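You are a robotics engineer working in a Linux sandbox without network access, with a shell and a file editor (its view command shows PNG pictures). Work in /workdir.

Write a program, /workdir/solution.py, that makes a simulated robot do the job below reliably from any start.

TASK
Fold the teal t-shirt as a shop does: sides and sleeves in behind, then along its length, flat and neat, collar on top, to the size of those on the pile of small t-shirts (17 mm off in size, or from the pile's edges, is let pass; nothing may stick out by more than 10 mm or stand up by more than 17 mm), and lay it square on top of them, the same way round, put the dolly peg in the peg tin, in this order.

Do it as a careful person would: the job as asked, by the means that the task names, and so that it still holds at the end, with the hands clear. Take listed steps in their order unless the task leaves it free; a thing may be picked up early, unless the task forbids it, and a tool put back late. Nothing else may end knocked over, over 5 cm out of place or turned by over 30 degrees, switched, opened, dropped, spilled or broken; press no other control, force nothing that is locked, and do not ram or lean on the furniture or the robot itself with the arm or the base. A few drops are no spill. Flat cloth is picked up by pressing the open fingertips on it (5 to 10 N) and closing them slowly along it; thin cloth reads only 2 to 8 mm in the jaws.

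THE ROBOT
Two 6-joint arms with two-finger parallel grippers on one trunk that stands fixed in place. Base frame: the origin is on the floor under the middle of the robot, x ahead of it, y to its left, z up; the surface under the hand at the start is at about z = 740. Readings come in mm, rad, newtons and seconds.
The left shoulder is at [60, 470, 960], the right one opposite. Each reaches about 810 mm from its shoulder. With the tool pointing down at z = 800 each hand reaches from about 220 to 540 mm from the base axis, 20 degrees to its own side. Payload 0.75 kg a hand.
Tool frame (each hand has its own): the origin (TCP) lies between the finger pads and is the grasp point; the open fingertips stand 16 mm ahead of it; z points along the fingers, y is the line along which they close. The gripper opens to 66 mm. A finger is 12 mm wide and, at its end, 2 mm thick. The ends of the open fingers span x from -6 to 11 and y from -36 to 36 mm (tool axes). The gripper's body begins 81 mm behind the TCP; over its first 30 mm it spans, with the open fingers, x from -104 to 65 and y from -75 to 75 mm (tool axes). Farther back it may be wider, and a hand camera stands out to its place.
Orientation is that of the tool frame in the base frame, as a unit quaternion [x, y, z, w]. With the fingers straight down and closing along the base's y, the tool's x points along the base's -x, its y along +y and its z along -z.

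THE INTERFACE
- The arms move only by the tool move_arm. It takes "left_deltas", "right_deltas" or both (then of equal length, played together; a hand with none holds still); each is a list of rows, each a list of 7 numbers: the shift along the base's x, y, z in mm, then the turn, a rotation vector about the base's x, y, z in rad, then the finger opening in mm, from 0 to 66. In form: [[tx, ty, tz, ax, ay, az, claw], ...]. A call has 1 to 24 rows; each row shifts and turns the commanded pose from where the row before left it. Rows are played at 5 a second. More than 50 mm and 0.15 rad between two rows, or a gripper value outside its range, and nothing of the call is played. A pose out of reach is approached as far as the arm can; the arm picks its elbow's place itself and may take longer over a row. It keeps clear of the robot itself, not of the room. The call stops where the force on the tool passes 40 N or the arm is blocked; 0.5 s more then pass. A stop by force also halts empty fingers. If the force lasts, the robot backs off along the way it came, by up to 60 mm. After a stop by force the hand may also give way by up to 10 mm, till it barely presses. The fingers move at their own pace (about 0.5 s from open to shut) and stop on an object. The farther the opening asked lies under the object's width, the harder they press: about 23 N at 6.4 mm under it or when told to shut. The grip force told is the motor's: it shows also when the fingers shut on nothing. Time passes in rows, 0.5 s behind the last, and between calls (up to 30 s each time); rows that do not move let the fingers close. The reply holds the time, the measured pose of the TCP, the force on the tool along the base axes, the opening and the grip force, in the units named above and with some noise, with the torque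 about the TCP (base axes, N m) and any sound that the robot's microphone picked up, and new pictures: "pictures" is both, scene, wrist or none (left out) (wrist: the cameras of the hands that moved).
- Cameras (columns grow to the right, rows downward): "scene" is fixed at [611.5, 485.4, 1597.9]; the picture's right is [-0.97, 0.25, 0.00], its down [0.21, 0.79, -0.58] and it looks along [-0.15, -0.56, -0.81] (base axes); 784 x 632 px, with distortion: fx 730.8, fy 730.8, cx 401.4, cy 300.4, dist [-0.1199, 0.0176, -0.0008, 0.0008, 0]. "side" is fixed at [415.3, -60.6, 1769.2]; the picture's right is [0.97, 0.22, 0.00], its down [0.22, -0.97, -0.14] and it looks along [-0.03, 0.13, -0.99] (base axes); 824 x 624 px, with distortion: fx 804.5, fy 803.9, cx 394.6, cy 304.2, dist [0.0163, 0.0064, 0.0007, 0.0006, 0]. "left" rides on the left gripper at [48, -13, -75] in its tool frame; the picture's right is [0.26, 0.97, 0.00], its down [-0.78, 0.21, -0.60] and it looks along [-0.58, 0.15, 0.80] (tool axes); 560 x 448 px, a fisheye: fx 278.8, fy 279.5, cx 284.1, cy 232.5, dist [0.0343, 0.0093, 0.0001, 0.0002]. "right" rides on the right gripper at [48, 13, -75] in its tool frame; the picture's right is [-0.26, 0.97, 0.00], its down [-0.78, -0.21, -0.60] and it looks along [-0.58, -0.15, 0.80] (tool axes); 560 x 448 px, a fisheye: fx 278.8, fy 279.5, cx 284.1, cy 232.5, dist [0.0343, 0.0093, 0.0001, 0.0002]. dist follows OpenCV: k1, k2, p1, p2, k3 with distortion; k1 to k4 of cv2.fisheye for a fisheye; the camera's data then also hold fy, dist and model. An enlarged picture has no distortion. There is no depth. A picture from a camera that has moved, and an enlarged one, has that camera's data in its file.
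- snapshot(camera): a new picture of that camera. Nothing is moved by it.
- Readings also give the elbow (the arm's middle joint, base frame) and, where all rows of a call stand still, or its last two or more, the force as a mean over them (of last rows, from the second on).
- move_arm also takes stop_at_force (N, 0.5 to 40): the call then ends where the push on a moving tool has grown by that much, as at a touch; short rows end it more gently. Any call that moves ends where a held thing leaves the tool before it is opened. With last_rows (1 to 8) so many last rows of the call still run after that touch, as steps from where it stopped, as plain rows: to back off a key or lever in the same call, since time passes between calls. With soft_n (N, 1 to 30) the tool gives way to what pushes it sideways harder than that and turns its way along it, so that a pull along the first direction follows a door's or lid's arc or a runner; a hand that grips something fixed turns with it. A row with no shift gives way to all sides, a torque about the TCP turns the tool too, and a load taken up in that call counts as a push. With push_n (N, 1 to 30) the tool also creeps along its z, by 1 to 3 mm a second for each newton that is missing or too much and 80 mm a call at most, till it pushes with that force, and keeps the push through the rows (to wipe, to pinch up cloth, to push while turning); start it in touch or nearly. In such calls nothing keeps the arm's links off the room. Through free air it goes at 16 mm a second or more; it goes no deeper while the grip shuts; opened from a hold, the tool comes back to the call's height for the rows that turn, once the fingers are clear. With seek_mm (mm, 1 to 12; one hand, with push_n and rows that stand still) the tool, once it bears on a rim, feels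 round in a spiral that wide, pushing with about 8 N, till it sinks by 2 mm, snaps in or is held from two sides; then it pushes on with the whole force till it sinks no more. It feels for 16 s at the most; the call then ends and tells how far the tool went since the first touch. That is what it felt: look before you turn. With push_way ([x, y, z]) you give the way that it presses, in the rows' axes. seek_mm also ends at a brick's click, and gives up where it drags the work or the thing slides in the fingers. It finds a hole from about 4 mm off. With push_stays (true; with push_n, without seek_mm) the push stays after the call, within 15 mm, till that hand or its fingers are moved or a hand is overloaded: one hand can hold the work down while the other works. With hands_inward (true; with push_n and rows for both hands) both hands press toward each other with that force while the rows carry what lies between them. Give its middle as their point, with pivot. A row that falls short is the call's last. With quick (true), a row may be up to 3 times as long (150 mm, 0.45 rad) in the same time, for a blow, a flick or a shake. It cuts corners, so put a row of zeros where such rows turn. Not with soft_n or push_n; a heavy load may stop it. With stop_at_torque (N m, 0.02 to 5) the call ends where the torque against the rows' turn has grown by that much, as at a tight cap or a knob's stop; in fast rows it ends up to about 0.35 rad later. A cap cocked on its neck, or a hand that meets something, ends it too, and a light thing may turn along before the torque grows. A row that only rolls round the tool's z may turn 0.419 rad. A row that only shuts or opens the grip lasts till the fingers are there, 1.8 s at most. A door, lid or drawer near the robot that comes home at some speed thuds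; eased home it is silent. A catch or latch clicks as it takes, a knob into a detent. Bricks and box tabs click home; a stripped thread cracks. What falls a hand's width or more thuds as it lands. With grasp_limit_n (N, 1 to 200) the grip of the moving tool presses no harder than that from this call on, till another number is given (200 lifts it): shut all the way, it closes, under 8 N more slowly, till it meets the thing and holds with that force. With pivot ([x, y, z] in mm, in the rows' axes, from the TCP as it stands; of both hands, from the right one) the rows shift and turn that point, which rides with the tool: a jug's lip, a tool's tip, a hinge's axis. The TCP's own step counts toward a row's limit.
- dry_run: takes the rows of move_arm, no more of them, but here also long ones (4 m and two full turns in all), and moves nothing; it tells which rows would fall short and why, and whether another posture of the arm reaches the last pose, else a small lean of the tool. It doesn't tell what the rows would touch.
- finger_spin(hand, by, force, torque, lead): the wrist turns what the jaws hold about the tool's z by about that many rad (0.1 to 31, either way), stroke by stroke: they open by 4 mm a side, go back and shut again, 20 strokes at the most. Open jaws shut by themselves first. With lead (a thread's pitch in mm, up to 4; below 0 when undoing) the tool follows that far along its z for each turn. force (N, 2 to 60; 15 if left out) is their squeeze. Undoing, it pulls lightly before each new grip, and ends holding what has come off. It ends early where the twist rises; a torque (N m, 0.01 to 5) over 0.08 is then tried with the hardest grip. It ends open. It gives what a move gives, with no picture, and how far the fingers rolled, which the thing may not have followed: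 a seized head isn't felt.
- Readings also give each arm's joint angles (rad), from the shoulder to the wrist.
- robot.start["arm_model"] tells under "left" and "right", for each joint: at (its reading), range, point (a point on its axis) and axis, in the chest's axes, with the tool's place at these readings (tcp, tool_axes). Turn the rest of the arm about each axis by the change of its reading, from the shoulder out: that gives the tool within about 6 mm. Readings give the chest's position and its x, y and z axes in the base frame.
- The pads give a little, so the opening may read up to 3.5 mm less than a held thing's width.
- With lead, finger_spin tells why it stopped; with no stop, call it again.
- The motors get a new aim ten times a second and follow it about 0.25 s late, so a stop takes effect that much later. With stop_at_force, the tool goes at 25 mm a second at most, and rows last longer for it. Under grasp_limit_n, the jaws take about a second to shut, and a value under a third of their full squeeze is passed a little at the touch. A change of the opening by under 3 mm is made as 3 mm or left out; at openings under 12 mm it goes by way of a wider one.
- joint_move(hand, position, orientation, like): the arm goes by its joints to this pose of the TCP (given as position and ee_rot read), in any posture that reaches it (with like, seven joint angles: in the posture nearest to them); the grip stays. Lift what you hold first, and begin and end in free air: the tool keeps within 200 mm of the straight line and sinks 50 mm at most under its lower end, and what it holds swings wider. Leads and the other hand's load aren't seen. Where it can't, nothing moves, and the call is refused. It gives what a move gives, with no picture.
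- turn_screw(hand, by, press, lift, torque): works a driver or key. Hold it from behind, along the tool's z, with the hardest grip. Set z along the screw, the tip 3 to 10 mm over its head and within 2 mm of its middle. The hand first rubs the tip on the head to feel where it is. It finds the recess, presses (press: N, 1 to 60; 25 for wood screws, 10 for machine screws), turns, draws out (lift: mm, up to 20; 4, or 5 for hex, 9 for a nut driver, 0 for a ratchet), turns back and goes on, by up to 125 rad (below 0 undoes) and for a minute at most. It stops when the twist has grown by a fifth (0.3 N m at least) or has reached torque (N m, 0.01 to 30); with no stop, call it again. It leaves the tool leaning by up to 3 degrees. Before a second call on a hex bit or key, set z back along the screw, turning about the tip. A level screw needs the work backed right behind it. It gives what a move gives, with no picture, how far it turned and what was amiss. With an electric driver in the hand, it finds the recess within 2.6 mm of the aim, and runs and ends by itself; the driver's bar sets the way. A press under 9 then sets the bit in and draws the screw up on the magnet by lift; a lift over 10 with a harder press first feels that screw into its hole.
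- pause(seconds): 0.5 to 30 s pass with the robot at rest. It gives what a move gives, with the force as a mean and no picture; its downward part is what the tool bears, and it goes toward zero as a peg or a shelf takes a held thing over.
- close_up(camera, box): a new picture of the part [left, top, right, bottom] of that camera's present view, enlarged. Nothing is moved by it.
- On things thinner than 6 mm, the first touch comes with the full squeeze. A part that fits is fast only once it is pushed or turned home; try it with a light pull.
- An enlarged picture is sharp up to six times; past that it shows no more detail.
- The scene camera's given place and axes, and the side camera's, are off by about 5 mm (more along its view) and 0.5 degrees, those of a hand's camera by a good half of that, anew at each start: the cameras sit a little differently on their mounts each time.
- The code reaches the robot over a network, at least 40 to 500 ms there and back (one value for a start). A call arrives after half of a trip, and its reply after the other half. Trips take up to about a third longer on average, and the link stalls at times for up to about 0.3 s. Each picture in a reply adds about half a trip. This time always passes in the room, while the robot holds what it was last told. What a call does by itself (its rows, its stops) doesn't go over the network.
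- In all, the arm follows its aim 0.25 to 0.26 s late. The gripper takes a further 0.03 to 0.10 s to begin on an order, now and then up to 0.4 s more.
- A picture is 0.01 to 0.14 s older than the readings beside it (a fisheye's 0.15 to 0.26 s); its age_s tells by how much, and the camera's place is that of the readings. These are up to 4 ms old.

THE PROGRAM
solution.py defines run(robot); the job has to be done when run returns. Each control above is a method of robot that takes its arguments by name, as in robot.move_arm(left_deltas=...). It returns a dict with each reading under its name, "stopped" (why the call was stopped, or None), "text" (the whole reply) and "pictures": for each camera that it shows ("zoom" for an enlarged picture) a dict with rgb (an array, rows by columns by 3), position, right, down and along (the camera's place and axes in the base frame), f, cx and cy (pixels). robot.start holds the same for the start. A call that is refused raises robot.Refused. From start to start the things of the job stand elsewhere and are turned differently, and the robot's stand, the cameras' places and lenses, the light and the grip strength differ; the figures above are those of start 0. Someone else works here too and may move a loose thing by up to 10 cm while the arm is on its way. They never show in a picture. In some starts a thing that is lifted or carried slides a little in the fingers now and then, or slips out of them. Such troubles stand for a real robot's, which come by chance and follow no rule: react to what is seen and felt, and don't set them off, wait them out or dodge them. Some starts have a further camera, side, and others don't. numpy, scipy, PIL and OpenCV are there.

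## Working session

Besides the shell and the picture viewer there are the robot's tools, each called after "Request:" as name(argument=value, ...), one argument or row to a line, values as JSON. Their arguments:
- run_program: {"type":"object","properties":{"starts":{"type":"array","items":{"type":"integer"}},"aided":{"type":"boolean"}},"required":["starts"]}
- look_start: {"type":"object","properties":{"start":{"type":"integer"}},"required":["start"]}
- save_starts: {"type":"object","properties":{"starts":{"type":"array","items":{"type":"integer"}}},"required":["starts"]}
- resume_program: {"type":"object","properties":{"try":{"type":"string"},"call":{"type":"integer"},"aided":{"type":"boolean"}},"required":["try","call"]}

Start 0 reads:
time_s: 0.0
left_position: [342.0, 90.1, 969.0]
left_ee_rot: [0.001, 1.0, 0.005, -0.004]
left_wrist_force: [-0.1, 0.6, -0.8]
left_ft_torque: [0.04, -0.01, -0.02]
left_finger_gap: 66.1
left_gripper_force: 0.0
left_joint angles: [0.932, 0.426, 0.0, 1.278, 0.002, 1.452, 0.929]
left_elbow: [166.9, 326.9, 1209.0]
right_position: [318.6, -155.6, 1065.9]
right_ee_rot: [0.0, 1.0, -0.005, -0.004]
right_wrist_force: [-0.3, -0.7, 0.2]
right_ft_torque: [-0.01, -0.01, -0.01]
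right_finger_gap: 66.1
right_gripper_force: 0.1
right_joint angles: [0.881, 0.175, 0.0, 1.328, 0.0, 1.653, 0.881]
right_elbow: [130.0, -383.9, 1245.0]
chest position: [0.1, -0.1, 959.9]
chest axes: [[1.0, -0.0004, 0.0], [0.0004, 1.0, 0.0], [0.0, 0.0, 1.0]]
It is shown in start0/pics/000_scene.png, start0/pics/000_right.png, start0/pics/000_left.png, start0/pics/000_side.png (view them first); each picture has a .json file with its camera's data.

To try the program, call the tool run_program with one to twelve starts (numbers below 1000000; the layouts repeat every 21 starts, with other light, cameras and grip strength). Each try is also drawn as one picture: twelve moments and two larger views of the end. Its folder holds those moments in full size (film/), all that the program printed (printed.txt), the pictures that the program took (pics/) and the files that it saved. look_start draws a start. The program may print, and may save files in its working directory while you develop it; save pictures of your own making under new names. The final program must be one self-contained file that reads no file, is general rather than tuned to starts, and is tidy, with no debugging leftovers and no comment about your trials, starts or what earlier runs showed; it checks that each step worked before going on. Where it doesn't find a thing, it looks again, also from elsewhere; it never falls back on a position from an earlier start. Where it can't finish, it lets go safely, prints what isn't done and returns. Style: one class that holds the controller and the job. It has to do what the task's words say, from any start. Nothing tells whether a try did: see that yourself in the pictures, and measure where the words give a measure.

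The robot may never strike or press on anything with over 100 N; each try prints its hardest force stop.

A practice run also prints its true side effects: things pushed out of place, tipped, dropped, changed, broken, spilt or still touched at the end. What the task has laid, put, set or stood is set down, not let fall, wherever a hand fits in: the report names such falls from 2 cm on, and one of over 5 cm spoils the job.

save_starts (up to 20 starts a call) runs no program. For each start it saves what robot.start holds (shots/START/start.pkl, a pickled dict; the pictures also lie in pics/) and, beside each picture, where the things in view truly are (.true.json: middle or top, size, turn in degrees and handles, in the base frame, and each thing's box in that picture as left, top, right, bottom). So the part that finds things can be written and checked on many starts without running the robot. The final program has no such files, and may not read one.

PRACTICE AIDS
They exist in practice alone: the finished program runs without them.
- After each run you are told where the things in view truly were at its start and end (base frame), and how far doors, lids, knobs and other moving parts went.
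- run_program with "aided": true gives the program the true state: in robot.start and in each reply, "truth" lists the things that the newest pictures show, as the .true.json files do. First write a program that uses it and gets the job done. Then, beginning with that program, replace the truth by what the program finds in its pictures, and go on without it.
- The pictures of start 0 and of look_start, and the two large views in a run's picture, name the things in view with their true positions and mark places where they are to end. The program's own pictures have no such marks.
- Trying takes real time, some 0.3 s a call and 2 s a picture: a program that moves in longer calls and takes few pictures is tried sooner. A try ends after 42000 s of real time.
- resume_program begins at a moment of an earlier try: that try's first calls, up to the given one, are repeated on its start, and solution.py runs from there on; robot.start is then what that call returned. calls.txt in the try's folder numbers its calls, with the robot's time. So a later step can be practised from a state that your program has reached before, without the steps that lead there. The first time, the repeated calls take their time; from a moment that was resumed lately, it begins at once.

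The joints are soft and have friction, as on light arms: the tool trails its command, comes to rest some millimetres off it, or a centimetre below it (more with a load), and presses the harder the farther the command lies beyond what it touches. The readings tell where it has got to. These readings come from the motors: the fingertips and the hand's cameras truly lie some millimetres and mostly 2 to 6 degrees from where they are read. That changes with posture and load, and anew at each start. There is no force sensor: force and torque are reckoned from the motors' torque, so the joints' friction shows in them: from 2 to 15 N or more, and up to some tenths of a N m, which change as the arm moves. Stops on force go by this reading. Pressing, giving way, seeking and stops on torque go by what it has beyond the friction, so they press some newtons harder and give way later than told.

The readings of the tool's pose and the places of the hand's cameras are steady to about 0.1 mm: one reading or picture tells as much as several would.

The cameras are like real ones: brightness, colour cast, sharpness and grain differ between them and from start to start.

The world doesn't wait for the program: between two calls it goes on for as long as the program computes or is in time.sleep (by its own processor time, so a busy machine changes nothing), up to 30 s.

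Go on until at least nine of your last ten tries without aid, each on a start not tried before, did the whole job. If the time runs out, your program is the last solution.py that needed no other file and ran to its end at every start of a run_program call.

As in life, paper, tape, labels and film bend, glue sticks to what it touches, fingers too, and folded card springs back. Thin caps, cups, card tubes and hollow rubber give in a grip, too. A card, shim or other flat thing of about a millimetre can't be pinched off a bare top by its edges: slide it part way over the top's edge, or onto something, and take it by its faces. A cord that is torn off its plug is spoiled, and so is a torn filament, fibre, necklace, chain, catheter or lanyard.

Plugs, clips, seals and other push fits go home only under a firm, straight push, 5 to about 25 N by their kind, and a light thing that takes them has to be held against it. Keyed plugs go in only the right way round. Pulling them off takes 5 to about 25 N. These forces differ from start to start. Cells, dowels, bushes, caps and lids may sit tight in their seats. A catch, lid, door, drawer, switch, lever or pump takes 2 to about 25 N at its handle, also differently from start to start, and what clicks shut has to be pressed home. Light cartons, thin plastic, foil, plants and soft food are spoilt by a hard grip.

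```bash
cd /workdir; ls -laR . | head -50; cat start0/pics/*.json; nproc; free -g; python3 -c "import cv2, numpy, scipy; print(cv2.__version__, numpy.__version__, scipy.__version__)"
```

```text
.:
total 16
drwxr-xr-x  4 agent agent 4096 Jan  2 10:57 .
drwxr-xr-x 22 root  root  4096 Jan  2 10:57 ..
drwxr-xr-x  2 agent agent 4096 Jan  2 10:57 pics
drwxr-xr-x  3 agent agent 4096 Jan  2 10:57 start0

./pics:
total 8
drwxr-xr-x 2 agent agent 4096 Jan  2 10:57 .
drwxr-xr-x 4 agent agent 4096 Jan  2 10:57 ..

./start0:
total 12
drwxr-xr-x 3 agent agent 4096 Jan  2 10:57 .
drwxr-xr-x 4 agent agent 4096 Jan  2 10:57 ..
drwxr-xr-x 2 agent agent 4096 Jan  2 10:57 pics

./start0/pics:
total 1804
drwxr-xr-x 2 agent agent   4096 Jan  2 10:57 .
drwxr-xr-x 3 agent agent   4096 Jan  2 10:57 ..
-rw-r--r-- 1 agent agent    270 Jan  1  1970 000_left.json
-rw-r--r-- 1 agent agent 364642 Jan  1  1970 000_left.png
-rw-r--r-- 1 agent agent    272 Jan  1  1970 000_right.json
-rw-r--r-- 1 agent agent 312430 Jan  1  1970 000_right.png
-rw-r--r-- 1 agent agent    275 Jan  1  1970 000_scene.json
-rw-r--r-- 1 agent agent 531661 Jan  1  1970 000_scene.png
-rw-r--r-- 1 agent agent    267 Jan  1  1970 000_side.json
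-rw-r--r-- 1 agent agent 603421 Jan  1  1970 000_side.png
{"position": [294.4, 76.5, 1042.8], "right": [-0.2542, 0.9671, 0.0123], "down": [0.7811, 0.1978, 0.5923], "along": [0.5703, 0.1602, -0.8056], "f": 278.8, "cx": 284.1, "cy": 232.5, "fy": 279.5, "dist": [0.0343, 0.0093, 0.0001, 0.0002], "model": "fisheye", "age_s": 0.179}{"position": [270.9, -142.3, 1141.1], "right": [0.2564, 0.9666, -0.0107], "down": [0.78, -0.2004, 0.5929], "along": [0.5709, -0.1604, -0.8052], "f": 278.8, "cx": 284.1, "cy": 232.5, "fy": 279.5, "dist": [0.0343, 0.0093, 0.0001, 0.0002], "model": "fisheye", "age_s": 0.254}{"position": [611.5, 485.4, 1597.9], "right": [-0.9677, 0.2522, 0.0], "down": [0.2052, 0.7875, -0.5812], "along": [-0.1465, -0.5624, -0.8138], "f": 730.8, "cx": 401.4, "cy": 300.4, "fy": 730.8, "dist": [-0.1199, 0.0176, -0.0008, 0.0008, 0], "model": "radial", "age_s": 0.116}{"position": [415.3, -60.6, 1769.2], "right": [0.975, 0.2221, 0.0], "down": [0.22, -0.9657, -0.138], "along": [-0.0307, 0.1346, -0.9904], "f": 804.5, "cx": 394.6, "cy": 304.2, "fy": 803.9, "dist": [0.0163, 0.0064, 0.0007, 0.0006, 0], "model": "radial", "age_s": 0.12}2
               total        used        free      shared  buff/cache   available
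Mem:               3           0           3           0           0           3
Swap:              0           0           0
4.12.0 2.3.5 1.16.1
```

View /workdir/start0/pics/000_scene.png

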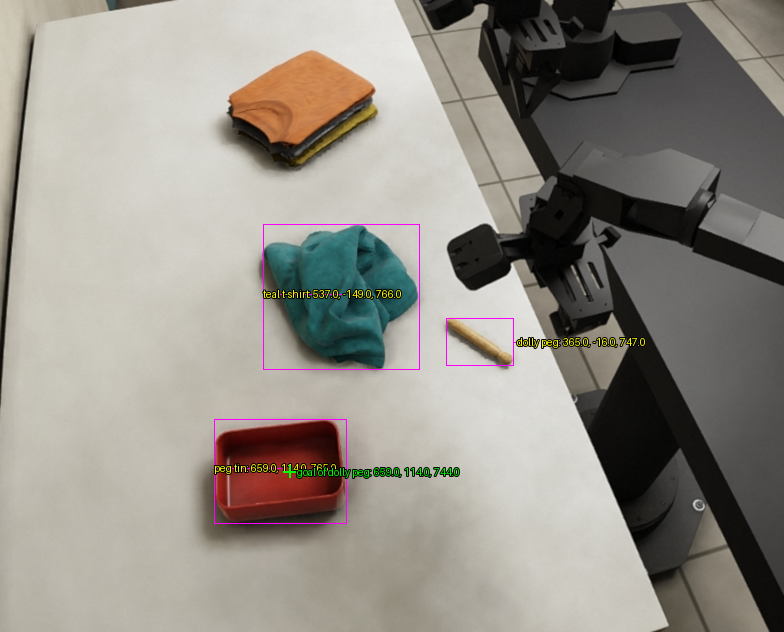

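View /workdir/start0/pics/000_side.png

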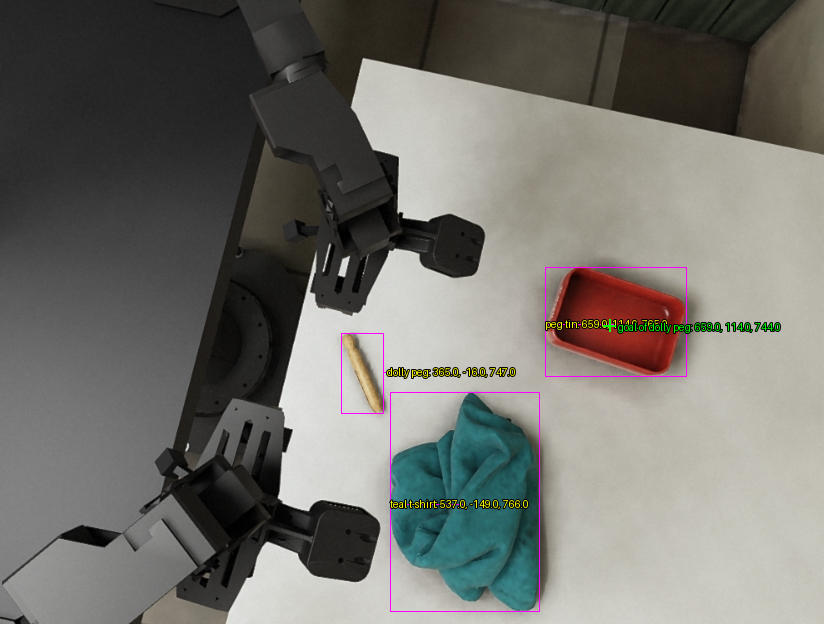

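View /workdir/start0/pics/000_left.png

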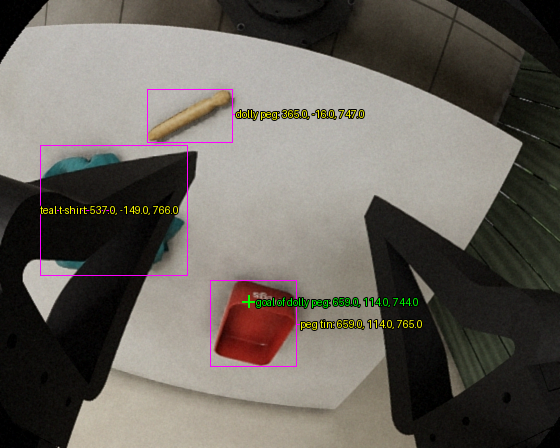

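View /workdir/start0/pics/000_right.png

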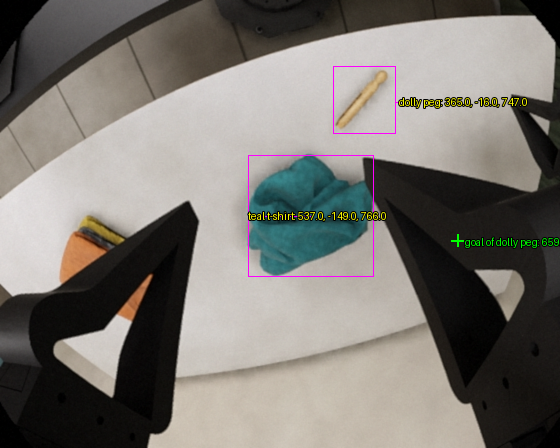

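Request:
save_starts(
  starts=[0,1,2,3,4,5,6,7,8,9,10,11,12,13,14,15,16,17,18,19],
)

```text
shots/0: start.pkl, pics/000_scene.true.json, pics/000_right.true.json, pics/000_left.true.json, pics/000_side.true.json
shots/1: start.pkl, pics/000_scene.true.json, pics/000_right.true.json, pics/000_left.true.json, pics/000_side.true.json
shots/2: start.pkl, pics/000_scene.true.json, pics/000_right.true.json, pics/000_left.true.json, pics/000_side.true.json
shots/3: start.pkl, pics/000_scene.true.json, pics/000_right.true.json, pics/000_left.true.json, pics/000_side.true.json
shots/4: start.pkl, pics/000_scene.true.json, pics/000_right.true.json, pics/000_left.true.json, pics/000_side.true.json
shots/5: start.pkl, pics/000_scene.true.json, pics/000_right.true.json, pics/000_left.true.json, pics/000_side.true.json
shots/6: start.pkl, pics/000_scene.true.json, pics/000_right.true.json, pics/000_left.true.json, pics/000_side.true.json
shots/7: start.pkl, pics/000_scene.true.json, pics/000_right.true.json, pics/000_left.true.json, pics/000_side.true.json
shots/8: start.pkl, pics/000_scene.true.json, pics/000_right.true.json, pics/000_left.true.json, pics/000_side.true.json
shots/9: start.pkl, pics/000_scene.true.json, pics/000_right.true.json, pics/000_left.true.json, pics/000_side.true.json
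shots/10: start.pkl, pics/000_scene.true.json, pics/000_right.true.json, pics/000_left.true.json, pics/000_side.true.json
shots/11: start.pkl, pics/000_scene.true.json, pics/000_right.true.json, pics/000_left.true.json, pics/000_side.true.json
shots/12: start.pkl, pics/000_scene.true.json, pics/000_right.true.json, pics/000_left.true.json, pics/000_side.true.json
shots/13: start.pkl, pics/000_scene.true.json, pics/000_right.true.json, pics/000_left.true.json, pics/000_side.true.json
shots/14: start.pkl, pics/000_scene.true.json, pics/000_right.true.json, pics/000_left.true.json, pics/000_side.true.json
shots/15: start.pkl, pics/000_scene.true.json, pics/000_right.true.json, pics/000_left.true.json, pics/000_side.true.json
shots/16: start.pkl, pics/000_scene.true.json, pics/000_right.true.json, pics/000_left.true.json, pics/000_side.true.json
shots/17: start.pkl, pics/000_scene.true.json, pics/000_right.true.json, pics/000_left.true.json, pics/000_side.true.json
shots/18: start.pkl, pics/000_scene.true.json, pics/000_right.true.json, pics/000_left.true.json, pics/000_side.true.json
shots/19: start.pkl, pics/000_scene.true.json, pics/000_right.true.json, pics/000_left.true.json, pics/000_side.true.json
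```

Request:
save_starts(
  starts=[20,21,22,23,24,25],
)

```text
shots/20: start.pkl, pics/000_scene.true.json, pics/000_right.true.json, pics/000_left.true.json, pics/000_side.true.json
shots/21: start.pkl, pics/000_scene.true.json, pics/000_right.true.json, pics/000_left.true.json, pics/000_side.true.json
shots/22: start.pkl, pics/000_scene.true.json, pics/000_right.true.json, pics/000_left.true.json, pics/000_side.true.json
shots/23: start.pkl, pics/000_scene.true.json, pics/000_right.true.json, pics/000_left.true.json, pics/000_side.true.json
shots/24: start.pkl, pics/000_scene.true.json, pics/000_right.true.json, pics/000_left.true.json, pics/000_side.true.json
shots/25: start.pkl, pics/000_scene.true.json, pics/000_right.true.json, pics/000_left.true.json, pics/000_side.true.json
```

```bash
cd /workdir; ls shots/0 shots/0/pics; cat shots/0/pics/000_scene.true.json; echo; python3 -c "
import pickle,pprint
d=pickle.load(open('shots/0/start.pkl','rb'))
for k,v in d.items():
    if k=='pictures':
        for c,p in v.items(): print(c,{a:(b if a!='rgb' else b.shape) for a,b in p.items()})
    else: print(k, v)
"
pip list 2>/dev/null; which gcc g++ cc clang
```

```text
shots/0:
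pics
start.pkl

shots/0/pics:
000_left.json
000_left.png
000_left.true.json
000_right.json
000_right.png
000_right.true.json
000_scene.json
000_scene.png
000_scene.true.json
000_side.json
000_side.png
000_side.true.json
{"time_s": 0.0, "things": [{"name": "teal t-shirt", "centre": [537.0, -149.0, 766.0], "corners": [[465.0, -220.0, 763.0], [632.0, -245.0, 747.0], [577.0, -41.0, 748.0], [428.0, -108.0, 745.0]], "top_z": 813.0, "own_corners": [[555.0, -156.0, 741.0], [524.0, -97.0, 741.0], [503.0, -60.0, 745.0], [600.0, -225.0, 741.0]], "lies_open": 0.24, "neck": [542.0, -34.0, 741.0], "box": [263, 224, 419, 369]}, {"name": "dolly peg", "centre": [365.0, -16.0, 747.0], "size": [15.0, 107.0, 15.0], "yaw": -144.0, "tilt": 0, "foot_top_z": [740.0, 755.0], "box": [446, 318, 513, 365]}, {"name": "peg tin", "top": [659.0, 114.0, 744.0], "size": [94.0, 144.0], "yaw": -96.0}, {"name": "peg tin", "centre": [659.0, 114.0, 765.0], "size": [100.0, 150.0, 50.0], "yaw": -96.0, "tilt": 0, "foot_top_z": [740.0, 790.0], "box": [214, 419, 346, 523]}]}
stopped None
text time_s: 0.0
left_position: [342.0, 90.1, 969.0]
left_ee_rot: [0.001, 1.0, 0.005, -0.004]
left_wrist_force: [-0.1, 0.6, -0.8]
left_ft_torque: [0.04, -0.01, -0.02]
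left_finger_gap: 66.1
left_gripper_force: 0.0
left_joint angles: [0.932, 0.426, 0.0, 1.278, 0.002, 1.452, 0.929]
left_elbow: [166.9, 326.9, 1209.0]
right_position: [318.6, -155.6, 1065.9]
right_ee_rot: [0.0, 1.0, -0.005, -0.004]
right_wrist_force: [-0.3, -0.7, 0.2]
right_ft_torque: [-0.01, -0.01, -0.01]
right_finger_gap: 66.1
right_gripper_force: 0.1
right_joint angles: [0.881, 0.175, 0.0, 1.328, 0.0, 1.653, 0.881]
right_elbow: [130.0, -383.9, 1245.0]
chest position: [0.1, -0.1, 959.9]
chest axes: [[1.0, -0.0004, 0.0], [0.0004, 1.0, 0.0], [0.0, 0.0, 1.0]]
time_s 0.0
left_position [342.0, 90.1, 969.0]
left_ee_rot [0.001, 1.0, 0.005, -0.004]
left_wrist_force [-0.1, 0.6, -0.8]
left_ft_torque [0.04, -0.01, -0.02]
left_finger_gap 66.1
left_gripper_force 0.0
left_joint angles [0.932, 0.426, 0.0, 1.278, 0.002, 1.452, 0.929]
left_elbow [166.9, 326.9, 1209.0]
right_position [318.6, -155.6, 1065.9]
right_ee_rot [0.0, 1.0, -0.005, -0.004]
right_wrist_force [-0.3, -0.7, 0.2]
right_ft_torque [-0.01, -0.01, -0.01]
right_finger_gap 66.1
right_gripper_force 0.1
right_joint angles [0.881, 0.175, 0.0, 1.328, 0.0, 1.653, 0.881]
right_elbow [130.0, -383.9, 1245.0]
chest position [0.1, -0.1, 959.9]
chest axes [[1.0, -0.0004, 0.0], [0.0004, 1.0, 0.0], [0.0, 0.0, 1.0]]
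scene {'position': array([ 611.5,  485.4, 1597.9]), 'right': array([-0.9677,  0.2522,  0.    ]), 'down': array([ 0.2052,  0.7875, -0.5812]), 'along': array([-0.1465, -0.5624, -0.8138]), 'f': 730.8, 'cx': 401.4, 'cy': 300.4, 'fy': 730.8, 'dist': array([-0.1199,  0.0176, -0.0008,  0.0008,  0.    ]), 'model': 'radial', 'age_s': 0.116, 'rgb': (632, 784, 3)}
right {'position': array([ 270.9, -142.3, 1141.1]), 'right': array([ 0.2564,  0.9666, -0.0107]), 'down': array([ 0.78  , -0.2004,  0.5929]), 'along': array([ 0.5709, -0.1604, -0.8052]), 'f': 278.8, 'cx': 284.1, 'cy': 232.5, 'fy': 279.5, 'dist': array([0.0343, 0.0093, 0.0001, 0.0002]), 'model': 'fisheye', 'age_s': 0.254, 'rgb': (448, 560, 3)}
left {'position': array([ 294.4,   76.5, 1042.8]), 'right': array([-0.2542,  0.9671,  0.0123]), 'down': array([0.7811, 0.1978, 0.5923]), 'along': array([ 0.5703,  0.1602, -0.8056]), 'f': 278.8, 'cx': 284.1, 'cy': 232.5, 'fy': 279.5, 'dist': array([0.0343, 0.0093, 0.0001, 0.0002]), 'model': 'fisheye', 'age_s': 0.179, 'rgb': (448, 560, 3)}
side {'position': array([ 415.3,  -60.6, 1769.2]), 'right': array([0.975 , 0.2221, 0.    ]), 'down': array([ 0.22  , -0.9657, -0.138 ]), 'along': array([-0.0307,  0.1346, -0.9904]), 'f': 804.5, 'cx': 394.6, 'cy': 304.2, 'fy': 803.9, 'dist': array([0.0163, 0.0064, 0.0007, 0.0006, 0.    ]), 'model': 'radial', 'age_s': 0.12, 'rgb': (624, 824, 3)}
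arm_model {'left': {'at': [0.93148, 0.42638, 0.0, 1.27741, 0.00209, 1.45176, 0.92852], 'range': [[-3.05433, 3.05433], [-1.81514, 1.22173], [0.0, 0.0], [0.03491, 3.10669], [-3.05433, 3.05433], [-1.8326, 2.19911], [-3.05433, 3.05433]], 'point': [[60.0, 470.0, -48.1], [60.0, 470.0, 0.0], [60.0, 470.0, 0.0], [166.4, 326.9, 248.5], [284.7, 167.9, 222.0], [343.8, 88.3, 208.7], [342.8, 89.4, 104.0]], 'axis': [[0.0, 0.0, -1.0], [0.8025, 0.5967, 0.0], [0.0, 0.0, 0.0], [0.8025, 0.5967, 0.0], [-0.5914, 0.7954, 0.1326], [0.8023, 0.5969, -0.0021], [0.01, -0.0099, 0.9999]], 'slides': [False, False, False, False, False, False, False], 'tcp': [341.9, 90.3, 9.0], 'tool_axes': [[-1.0, 0.0017, 0.0093], [0.0018, 0.9999, 0.0099], [-0.0092, 0.0099, -0.9999]]}, 'right': {'at': [0.88209, 0.17488, 0.0, 1.3275, 0.00087, 1.65283, 0.88157], 'range': [[-3.05433, 3.05433], [-1.81514, 1.22173], [0.0, 0.0], [0.03491, 3.10669], [-3.05433, 3.05433], [-1.8326, 2.19911], [-3.05433, 3.05433]], 'point': [[60.0, -470.0, -48.0], [60.0, -470.0, 0.0], [60.0, -470.0, 0.0], [130.4, -384.4, 285.1], [257.2, -230.4, 298.8], [320.6, -153.4, 305.6], [319.7, -154.4, 200.9]], 'axis': [[0.0, 0.0, 1.0], [-0.7721, 0.6355, 0.0], [0.0, 0.0, 0.0], [-0.7721, 0.6355, 0.0], [0.634, 0.7703, 0.0685], [-0.7721, 0.6355, 0.0008], [-0.0092, -0.0099, -0.9999]], 'slides': [False, False, False, False, False, False, False], 'tcp': [318.9, -155.3, 105.9], 'tool_axes': [[-1.0, 0.0003, 0.0084], [0.0002, 1.0, -0.0099], [-0.0084, -0.0099, -0.9999]]}}which: no gcc in (/usr/local/sbin:/usr/local/bin:/usr/sbin:/usr/bin:/sbin:/bin)
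which: no g++ in (/usr/local/sbin:/usr/local/bin:/usr/sbin:/usr/bin:/sbin:/bin)
which: no cc in (/usr/local/sbin:/usr/local/bin:/usr/sbin:/usr/bin:/sbin:/bin)
which: no clang in (/usr/local/sbin:/usr/local/bin:/usr/sbin:/usr/bin:/sbin:/bin)
```

```bash
cd /workdir; mkdir -p tools view; cat > tools/mont.py <<'E'
import sys,cv2,numpy as np
def mont(ims,cols,w,labels=None):
    h=int(w*ims[0].shape[0]/ims[0].shape[1])
    rows=(len(ims)+cols-1)//cols
    M=np.zeros((rows*h,cols*w,3),np.uint8)
    for i,im in enumerate(ims):
        s=min(w/im.shape[1],h/im.shape[0])
        t=cv2.resize(im,(int(im.shape[1]*s),int(im.shape[0]*s)),interpolation=cv2.INTER_AREA)
        if labels: cv2.putText(t,str(labels[i]),(4,16),0,0.55,(0,0,255),2)
        M[i//cols*h:i//cols*h+t.shape[0],i%cols*w:i%cols*w+t.shape[1]]=t
    return M
if __name__=='__main__':
    out,cols,w=sys.argv[1],int(sys.argv[2]),int(sys.argv[3])
    fs=sys.argv[4:]
    cv2.imwrite(out,mont([cv2.imread(f) for f in fs],cols,w,[f.split('/')[-1][:-4] for f in fs]))
E
python3 - <<'E'
import sys; sys.path.insert(0,'tools')
from mont import *
import pickle
ims=[pickle.load(open(f'shots/{i}/start.pkl','rb'))['pictures']['scene']['rgb'][:,:,::-1] for i in range(24)]
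cv2.imwrite('view/m1.png',mont(ims[:12],4,480,list(range(12))))
cv2.imwrite('view/m2.png',mont(ims[12:],4,480,list(range(12,24))))
E
```

```text
(no output)
```

View /workdir/view/m1.png

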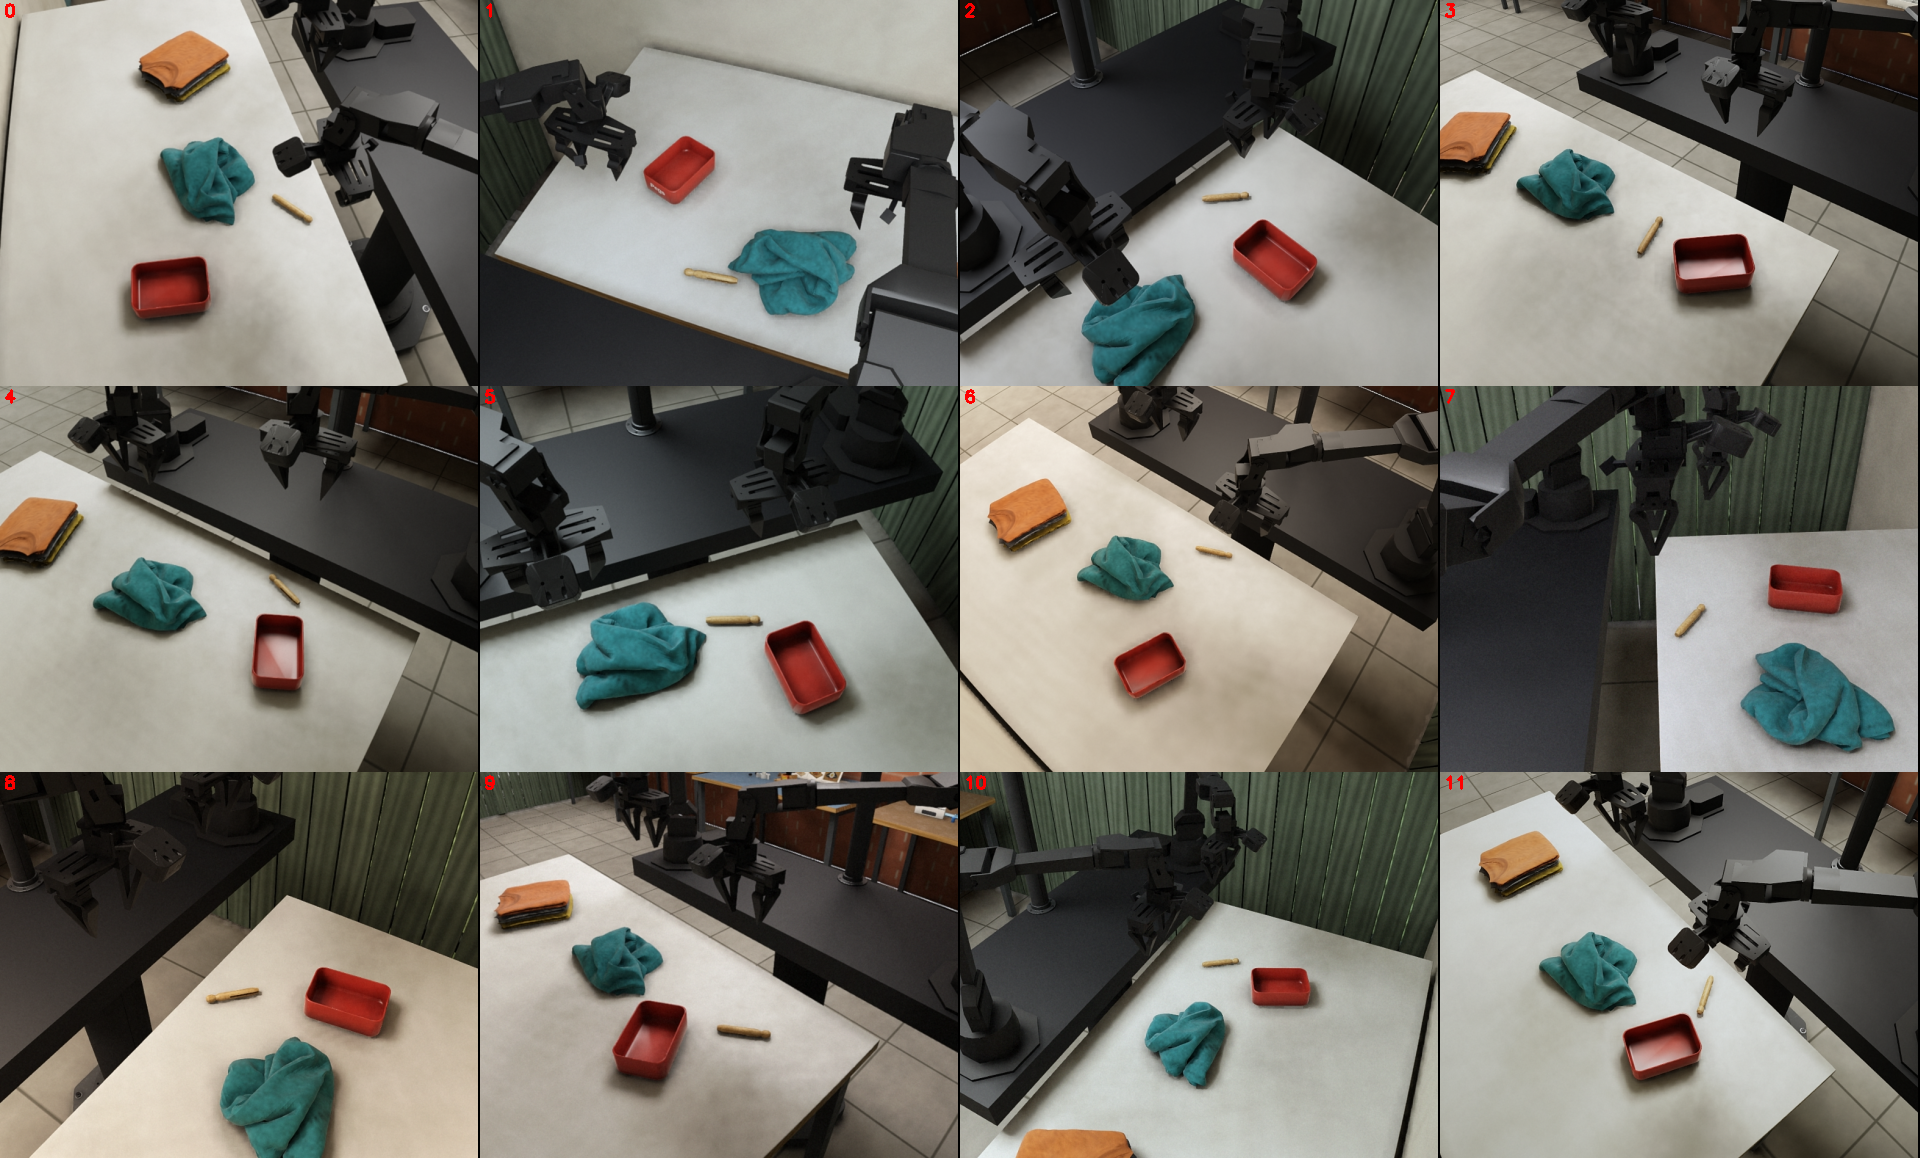

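View /workdir/view/m2.png

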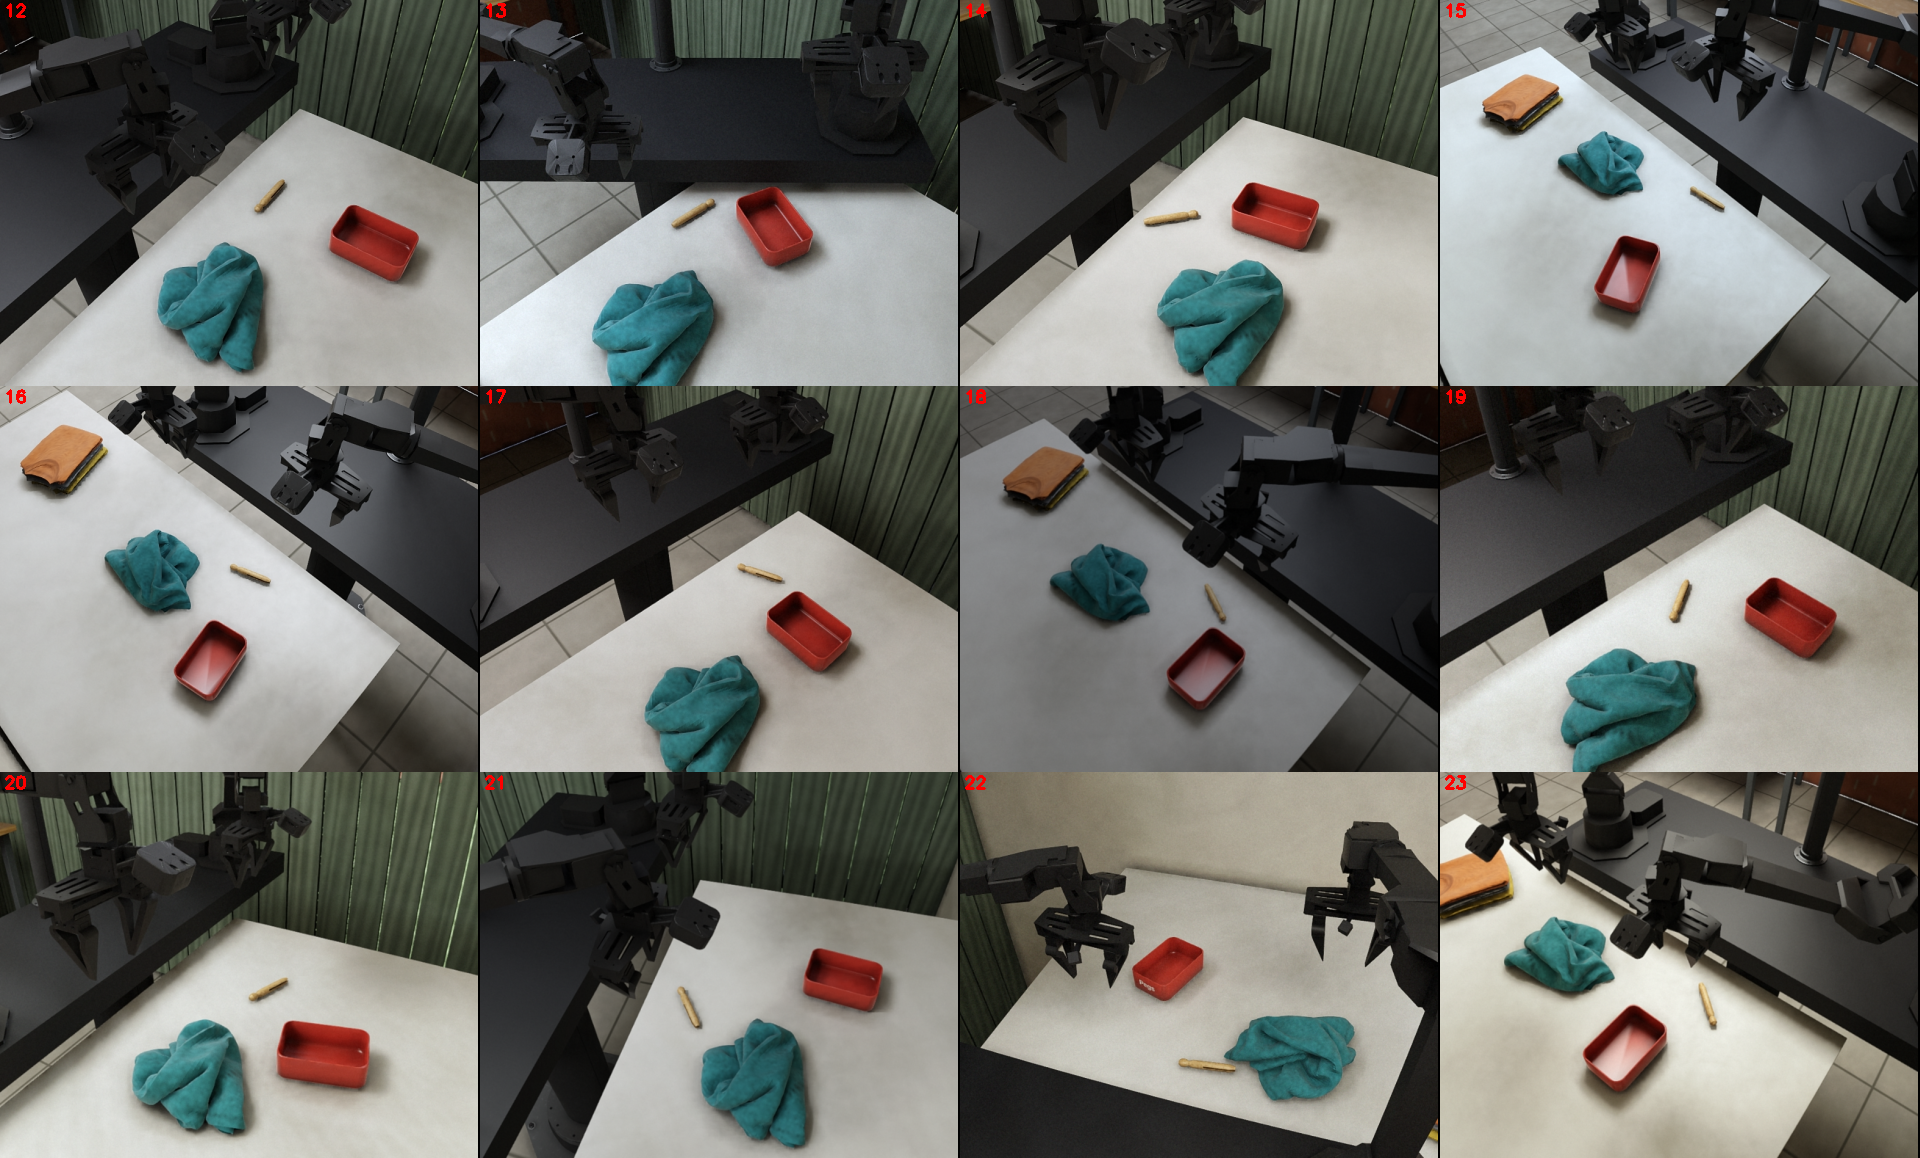

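```bash
cd /workdir; python3 - <<'E'
import json,glob,pickle,numpy as np
np.set_printoptions(precision=0,suppress=True,linewidth=200)
for i in range(26):
    T={}
    for f in glob.glob(f'shots/{i}/pics/*.true.json'):
        for t in json.load(open(f))['things']:
            T[t['name']+('_top' if 'top' in t else '')]=t
    d=pickle.load(open(f'shots/{i}/start.pkl','rb'))
    s=T['teal t-shirt']
    print(i,s['centre'],s['top_z'],s['lies_open'],'own',(np.array(s['own_corners'])-s['centre'])[:,:2].astype(int).tolist(),'neck',np.array(s['neck'])-s['centre'])
    print('    peg',T['dolly peg']['centre'],T['dolly peg']['yaw'],T['dolly peg']['size'],'tin',T['peg tin']['centre'],T['peg tin']['yaw'],T['peg tin']['size'],[k for k in T if k not in('teal t-shirt','dolly peg','peg tin','peg tin_top')], 'side' in d['pictures'], d['left_position'],d['right_position'])
E
```

```text
0 [537.0, -149.0, 766.0] 813.0 0.24 own [[18, -7], [-13, 52], [-34, 89], [63, -76]] neck [  5. 115. -25.]
    peg [365.0, -16.0, 747.0] -144.0 [15.0, 107.0, 15.0] tin [659.0, 114.0, 765.0] -96.0 [100.0, 150.0, 50.0] [] True [342.0, 90.1, 969.0] [318.6, -155.6, 1065.9]
1 [397.0, -360.0, 766.0] 813.0 0.24 own [[17, -6], [-18, 51], [-40, 86], [67, -72]] neck [ -3. 115. -25.]
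    peg [321.0, -199.0, 747.0] -173.0 [15.0, 107.0, 15.0] tin [542.0, -46.0, 765.0] -109.0 [100.0, 150.0, 50.0] ['folded orange t-shirt', 'folded grey t-shirt', 'folded yellow t-shirt'] True [353.2, 17.9, 966.5] [353.7, -466.3, 1013.9]
2 [391.0, -325.0, 766.0] 813.0 0.24 own [[17, -7], [-15, 51], [-36, 88], [64, -76]] neck [  2. 115. -25.]
    peg [284.0, 20.0, 747.0] 141.0 [15.0, 107.0, 15.0] tin [471.0, -41.0, 765.0] -91.0 [100.0, 150.0, 50.0] ['folded orange t-shirt', 'folded grey t-shirt', 'folded yellow t-shirt'] True [353.4, 17.0, 967.8] [381.2, -365.7, 1004.7]
3 [487.0, -306.0, 766.0] 813.0 0.24 own [[16, -10], [-4, 54], [-18, 94], [49, -86]] neck [ 25. 113. -25.]
    peg [481.0, -50.0, 747.0] -76.0 [15.0, 107.0, 15.0] tin [475.0, 106.0, 765.0] 43.0 [100.0, 150.0, 50.0] [] True [345.9, 74.8, 1010.7] [357.4, -217.7, 1067.8]
4 [440.0, -165.0, 766.0] 813.0 0.24 own [[18, -7], [-15, 51], [-37, 87], [64, -75]] neck [  2. 114. -25.]
    peg [240.0, 81.0, 747.0] -20.0 [15.0, 107.0, 15.0] tin [403.0, 161.0, 765.0] -61.0 [100.0, 150.0, 50.0] [] True [269.9, 107.8, 1076.1] [366.7, -201.1, 1044.3]
5 [335.0, -171.0, 766.0] 813.0 0.24 own [[15, -11], [-1, 54], [-11, 95], [42, -89]] neck [ 33. 111. -25.]
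    peg [325.0, 33.0, 747.0] 161.0 [15.0, 107.0, 15.0] tin [470.0, 115.0, 765.0] -88.0 [100.0, 150.0, 50.0] [] True [338.0, 106.4, 1026.5] [353.8, -224.0, 1056.4]
6 [494.0, -134.0, 766.0] 813.0 0.24 own [[18, -5], [-19, 50], [-43, 85], [70, -70]] neck [ -6. 115. -25.]
    peg [295.0, 24.0, 747.0] -158.0 [15.0, 107.0, 15.0] tin [654.0, 105.0, 765.0] -112.0 [100.0, 150.0, 50.0] [] True [328.9, 132.3, 993.7] [263.2, -122.2, 1075.5]
7 [522.0, -88.0, 766.0] 813.0 0.24 own [[18, -2], [-27, 46], [-57, 76], [80, -57]] neck [-26. 112. -25.]
    peg [338.0, 143.0, 747.0] 146.0 [15.0, 107.0, 15.0] tin [586.0, 206.0, 765.0] -104.0 [100.0, 150.0, 50.0] [] True [375.5, 184.1, 1014.7] [278.5, -80.7, 1073.4]
8 [554.0, -115.0, 766.0] 813.0 0.24 own [[18, -4], [-21, 50], [-46, 84], [72, -67]] neck [-11. 115. -25.]
    peg [349.0, 39.0, 747.0] -44.0 [15.0, 107.0, 15.0] tin [552.0, 132.0, 765.0] -80.0 [100.0, 150.0, 50.0] [] True [266.3, 114.6, 1073.1] [308.9, -173.3, 1080.0]
9 [474.0, -227.0, 766.0] 813.0 0.24 own [[14, -12], [3, 54], [-4, 95], [35, -92]] neck [ 41. 107. -25.]
    peg [406.0, 149.0, 747.0] -144.0 [15.0, 107.0, 15.0] tin [558.0, 56.0, 765.0] -56.0 [100.0, 150.0, 50.0] [] True [343.8, 84.4, 968.8] [360.3, -212.6, 1040.1]
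10 [408.0, -205.0, 766.0] 813.0 0.24 own [[17, -7], [-12, 52], [-32, 90], [61, -78]] neck [  8. 115. -25.]
    peg [353.0, 100.0, 747.0] 126.0 [15.0, 107.0, 15.0] tin [545.0, 59.0, 765.0] -64.0 [100.0, 150.0, 50.0] [] True [331.3, 124.9, 1022.2] [352.6, -225.0, 1047.9]
11 [509.0, -184.0, 766.0] 813.0 0.24 own [[18, -7], [-16, 51], [-38, 87], [66, -74]] neck [ -1. 115. -25.]
    peg [326.0, 35.0, 747.0] 125.0 [15.0, 107.0, 15.0] tin [488.0, 86.0, 765.0] -108.0 [100.0, 150.0, 50.0] [] True [342.0, 90.8, 968.6] [348.1, -232.3, 1054.1]
12 [408.0, -40.0, 766.0] 813.0 0.24 own [[19, -1], [-29, 45], [-60, 73], [84, -52]] neck [-32. 111. -25.]
    peg [336.0, 236.0, 747.0] 1.0 [15.0, 107.0, 15.0] tin [575.0, 234.0, 765.0] -88.0 [100.0, 150.0, 50.0] [] True [320.4, 269.8, 1067.0] [344.1, -82.5, 1038.3]
13 [513.0, 48.0, 766.0] 813.0 0.24 own [[17, 10], [-49, 19], [-91, 24], [99, 6]] neck [-90.  71. -25.]
    peg [243.0, 97.0, 747.0] -139.0 [15.0, 107.0, 15.0] tin [290.0, 256.0, 765.0] -64.0 [100.0, 150.0, 50.0] [] True [349.1, 335.1, 1082.7] [353.0, -24.4, 967.2]
14 [496.0, -243.0, 766.0] 813.0 0.24 own [[16, -10], [-5, 53], [-19, 93], [49, -86]] neck [ 23. 112. -25.]
    peg [291.0, -88.0, 747.0] 136.0 [15.0, 107.0, 15.0] tin [467.0, 6.0, 765.0] -85.0 [100.0, 150.0, 50.0] ['folded orange t-shirt', 'folded grey t-shirt'] True [289.5, 15.0, 1049.0] [370.2, -349.6, 1097.1]
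15 [408.0, -176.0, 766.0] 813.0 0.24 own [[17, -7], [-12, 52], [-32, 90], [61, -78]] neck [  8. 115. -25.]
    peg [274.0, 101.0, 747.0] 9.0 [15.0, 107.0, 15.0] tin [558.0, 151.0, 765.0] -59.0 [100.0, 150.0, 50.0] [] True [310.7, 171.2, 1093.5] [328.0, -133.8, 1055.8]
16 [486.0, -258.0, 766.0] 813.0 0.24 own [[15, -11], [0, 54], [-9, 95], [39, -91]] neck [ 36. 109. -25.]
    peg [326.0, -75.0, 747.0] 19.0 [15.0, 107.0, 15.0] tin [547.0, 18.0, 765.0] -79.0 [100.0, 150.0, 50.0] [] True [287.0, 45.3, 1053.5] [329.5, -301.3, 1021.8]
17 [543.0, -212.0, 766.0] 813.0 0.24 own [[18, -5], [-22, 48], [-48, 82], [74, -66]] neck [-14. 114. -25.]
    peg [365.0, 105.0, 747.0] -67.0 [15.0, 107.0, 15.0] tin [549.0, 50.0, 765.0] -90.0 [100.0, 150.0, 50.0] [] True [331.1, 125.2, 1031.3] [320.0, -152.7, 1048.9]
18 [455.0, -186.0, 766.0] 813.0 0.24 own [[17, -7], [-15, 51], [-35, 88], [63, -77]] neck [  4. 114. -25.]
    peg [294.0, 42.0, 747.0] 158.0 [15.0, 107.0, 15.0] tin [430.0, 151.0, 765.0] -86.0 [100.0, 150.0, 50.0] [] True [328.9, 131.7, 1032.3] [316.8, -159.2, 1034.8]
19 [435.0, -159.0, 766.0] 813.0 0.24 own [[14, -13], [5, 53], [-2, 95], [33, -93]] neck [ 44. 107. -25.]
    peg [321.0, 69.0, 747.0] 31.0 [15.0, 107.0, 15.0] tin [503.0, 176.0, 765.0] -86.0 [100.0, 150.0, 50.0] [] True [335.6, 114.8, 1050.6] [277.8, -84.5, 1072.5]
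20 [416.0, -269.0, 766.0] 813.0 0.24 own [[19, 0], [-32, 43], [-64, 70], [86, -49]] neck [-37. 109. -25.]
    peg [409.0, 22.0, 747.0] -20.0 [15.0, 107.0, 15.0] tin [588.0, -133.0, 765.0] -74.0 [100.0, 150.0, 50.0] ['folded orange t-shirt', 'folded grey t-shirt', 'folded yellow t-shirt'] True [352.8, 29.1, 988.0] [405.9, -394.9, 1046.3]
21 [537.0, -149.0, 766.0] 813.0 0.24 own [[18, -7], [-13, 52], [-34, 89], [63, -76]] neck [  5. 115. -25.]
    peg [365.0, -16.0, 747.0] -144.0 [15.0, 107.0, 15.0] tin [659.0, 114.0, 765.0] -96.0 [100.0, 150.0, 50.0] [] True [339.4, 99.3, 1038.8] [372.0, -191.9, 1031.3]
22 [397.0, -360.0, 766.0] 813.0 0.24 own [[17, -6], [-18, 51], [-40, 86], [67, -72]] neck [ -3. 115. -25.]
    peg [321.0, -199.0, 747.0] -173.0 [15.0, 107.0, 15.0] tin [542.0, -46.0, 765.0] -109.0 [100.0, 150.0, 50.0] ['folded orange t-shirt', 'folded grey t-shirt', 'folded yellow t-shirt'] True [289.2, -11.5, 966.5] [412.9, -401.9, 995.0]
23 [391.0, -325.0, 766.0] 813.0 0.24 own [[17, -7], [-15, 51], [-36, 87], [64, -76]] neck [  2. 114. -25.]
    peg [284.0, 20.0, 747.0] 141.0 [15.0, 107.0, 15.0] tin [471.0, -41.0, 765.0] -91.0 [100.0, 150.0, 50.0] [] True [353.7, -8.8, 967.0] [371.2, -301.2, 1005.7]
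24 [487.0, -306.0, 766.0] 813.0 0.24 own [[16, -10], [-4, 54], [-18, 94], [49, -86]] neck [ 25. 113. -25.]
    peg [481.0, -50.0, 747.0] -76.0 [15.0, 107.0, 15.0] tin [475.0, 106.0, 765.0] 43.0 [100.0, 150.0, 50.0] ['folded orange t-shirt'] True [284.9, 53.6, 1045.1] [440.1, -296.3, 1024.9]
25 [440.0, -165.0, 766.0] 813.0 0.24 own [[18, -7], [-15, 51], [-37, 87], [64, -75]] neck [  2. 114. -25.]
    peg [240.0, 81.0, 747.0] -20.0 [15.0, 107.0, 15.0] tin [403.0, 161.0, 765.0] -61.0 [100.0, 150.0, 50.0] [] True [333.6, 118.7, 1019.2] [377.3, -179.9, 1008.0]
```

Request:
look_start(
  start=1,
)

```text
time_s: 0.0
left_position: [353.2, 17.9, 966.5]
left_ee_rot: [0.001, 1.0, 0.008, -0.005]
left_wrist_force: [0.3, 1.3, -0.3]
left_ft_torque: [0.0, 0.0, 0.06]
left_finger_gap: 65.9
left_gripper_force: 0.1
left_joint angles: [0.995, 0.724, 0.0, 0.777, 0.0, 1.66, 0.993]
left_elbow: [192.0, 266.1, 1144.9]
right_position: [353.7, -466.3, 1013.9]
right_ee_rot: [0.001, 1.0, 0.0, -0.005]
right_wrist_force: [0.5, -0.1, -0.3]
right_ft_torque: [-0.01, -0.05, -0.01]
right_finger_gap: 65.9
right_gripper_force: 0.1
right_joint angles: [0.012, -0.195, 0.0, 1.941, 0.002, 1.407, 0.012]
right_elbow: [60.0, -470.1, 1266.0]
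chest position: [-0.1, 0.0, 960.0]
chest axes: [[1.0, 0.0, 0.0], [0.0, 1.0, 0.0], [0.0, 0.0, 1.0]]
pictures: runs/003_start1/pics/000_scene.png, runs/003_start1/pics/000_right.png, runs/003_start1/pics/000_left.png, runs/003_start1/pics/000_side.png
```

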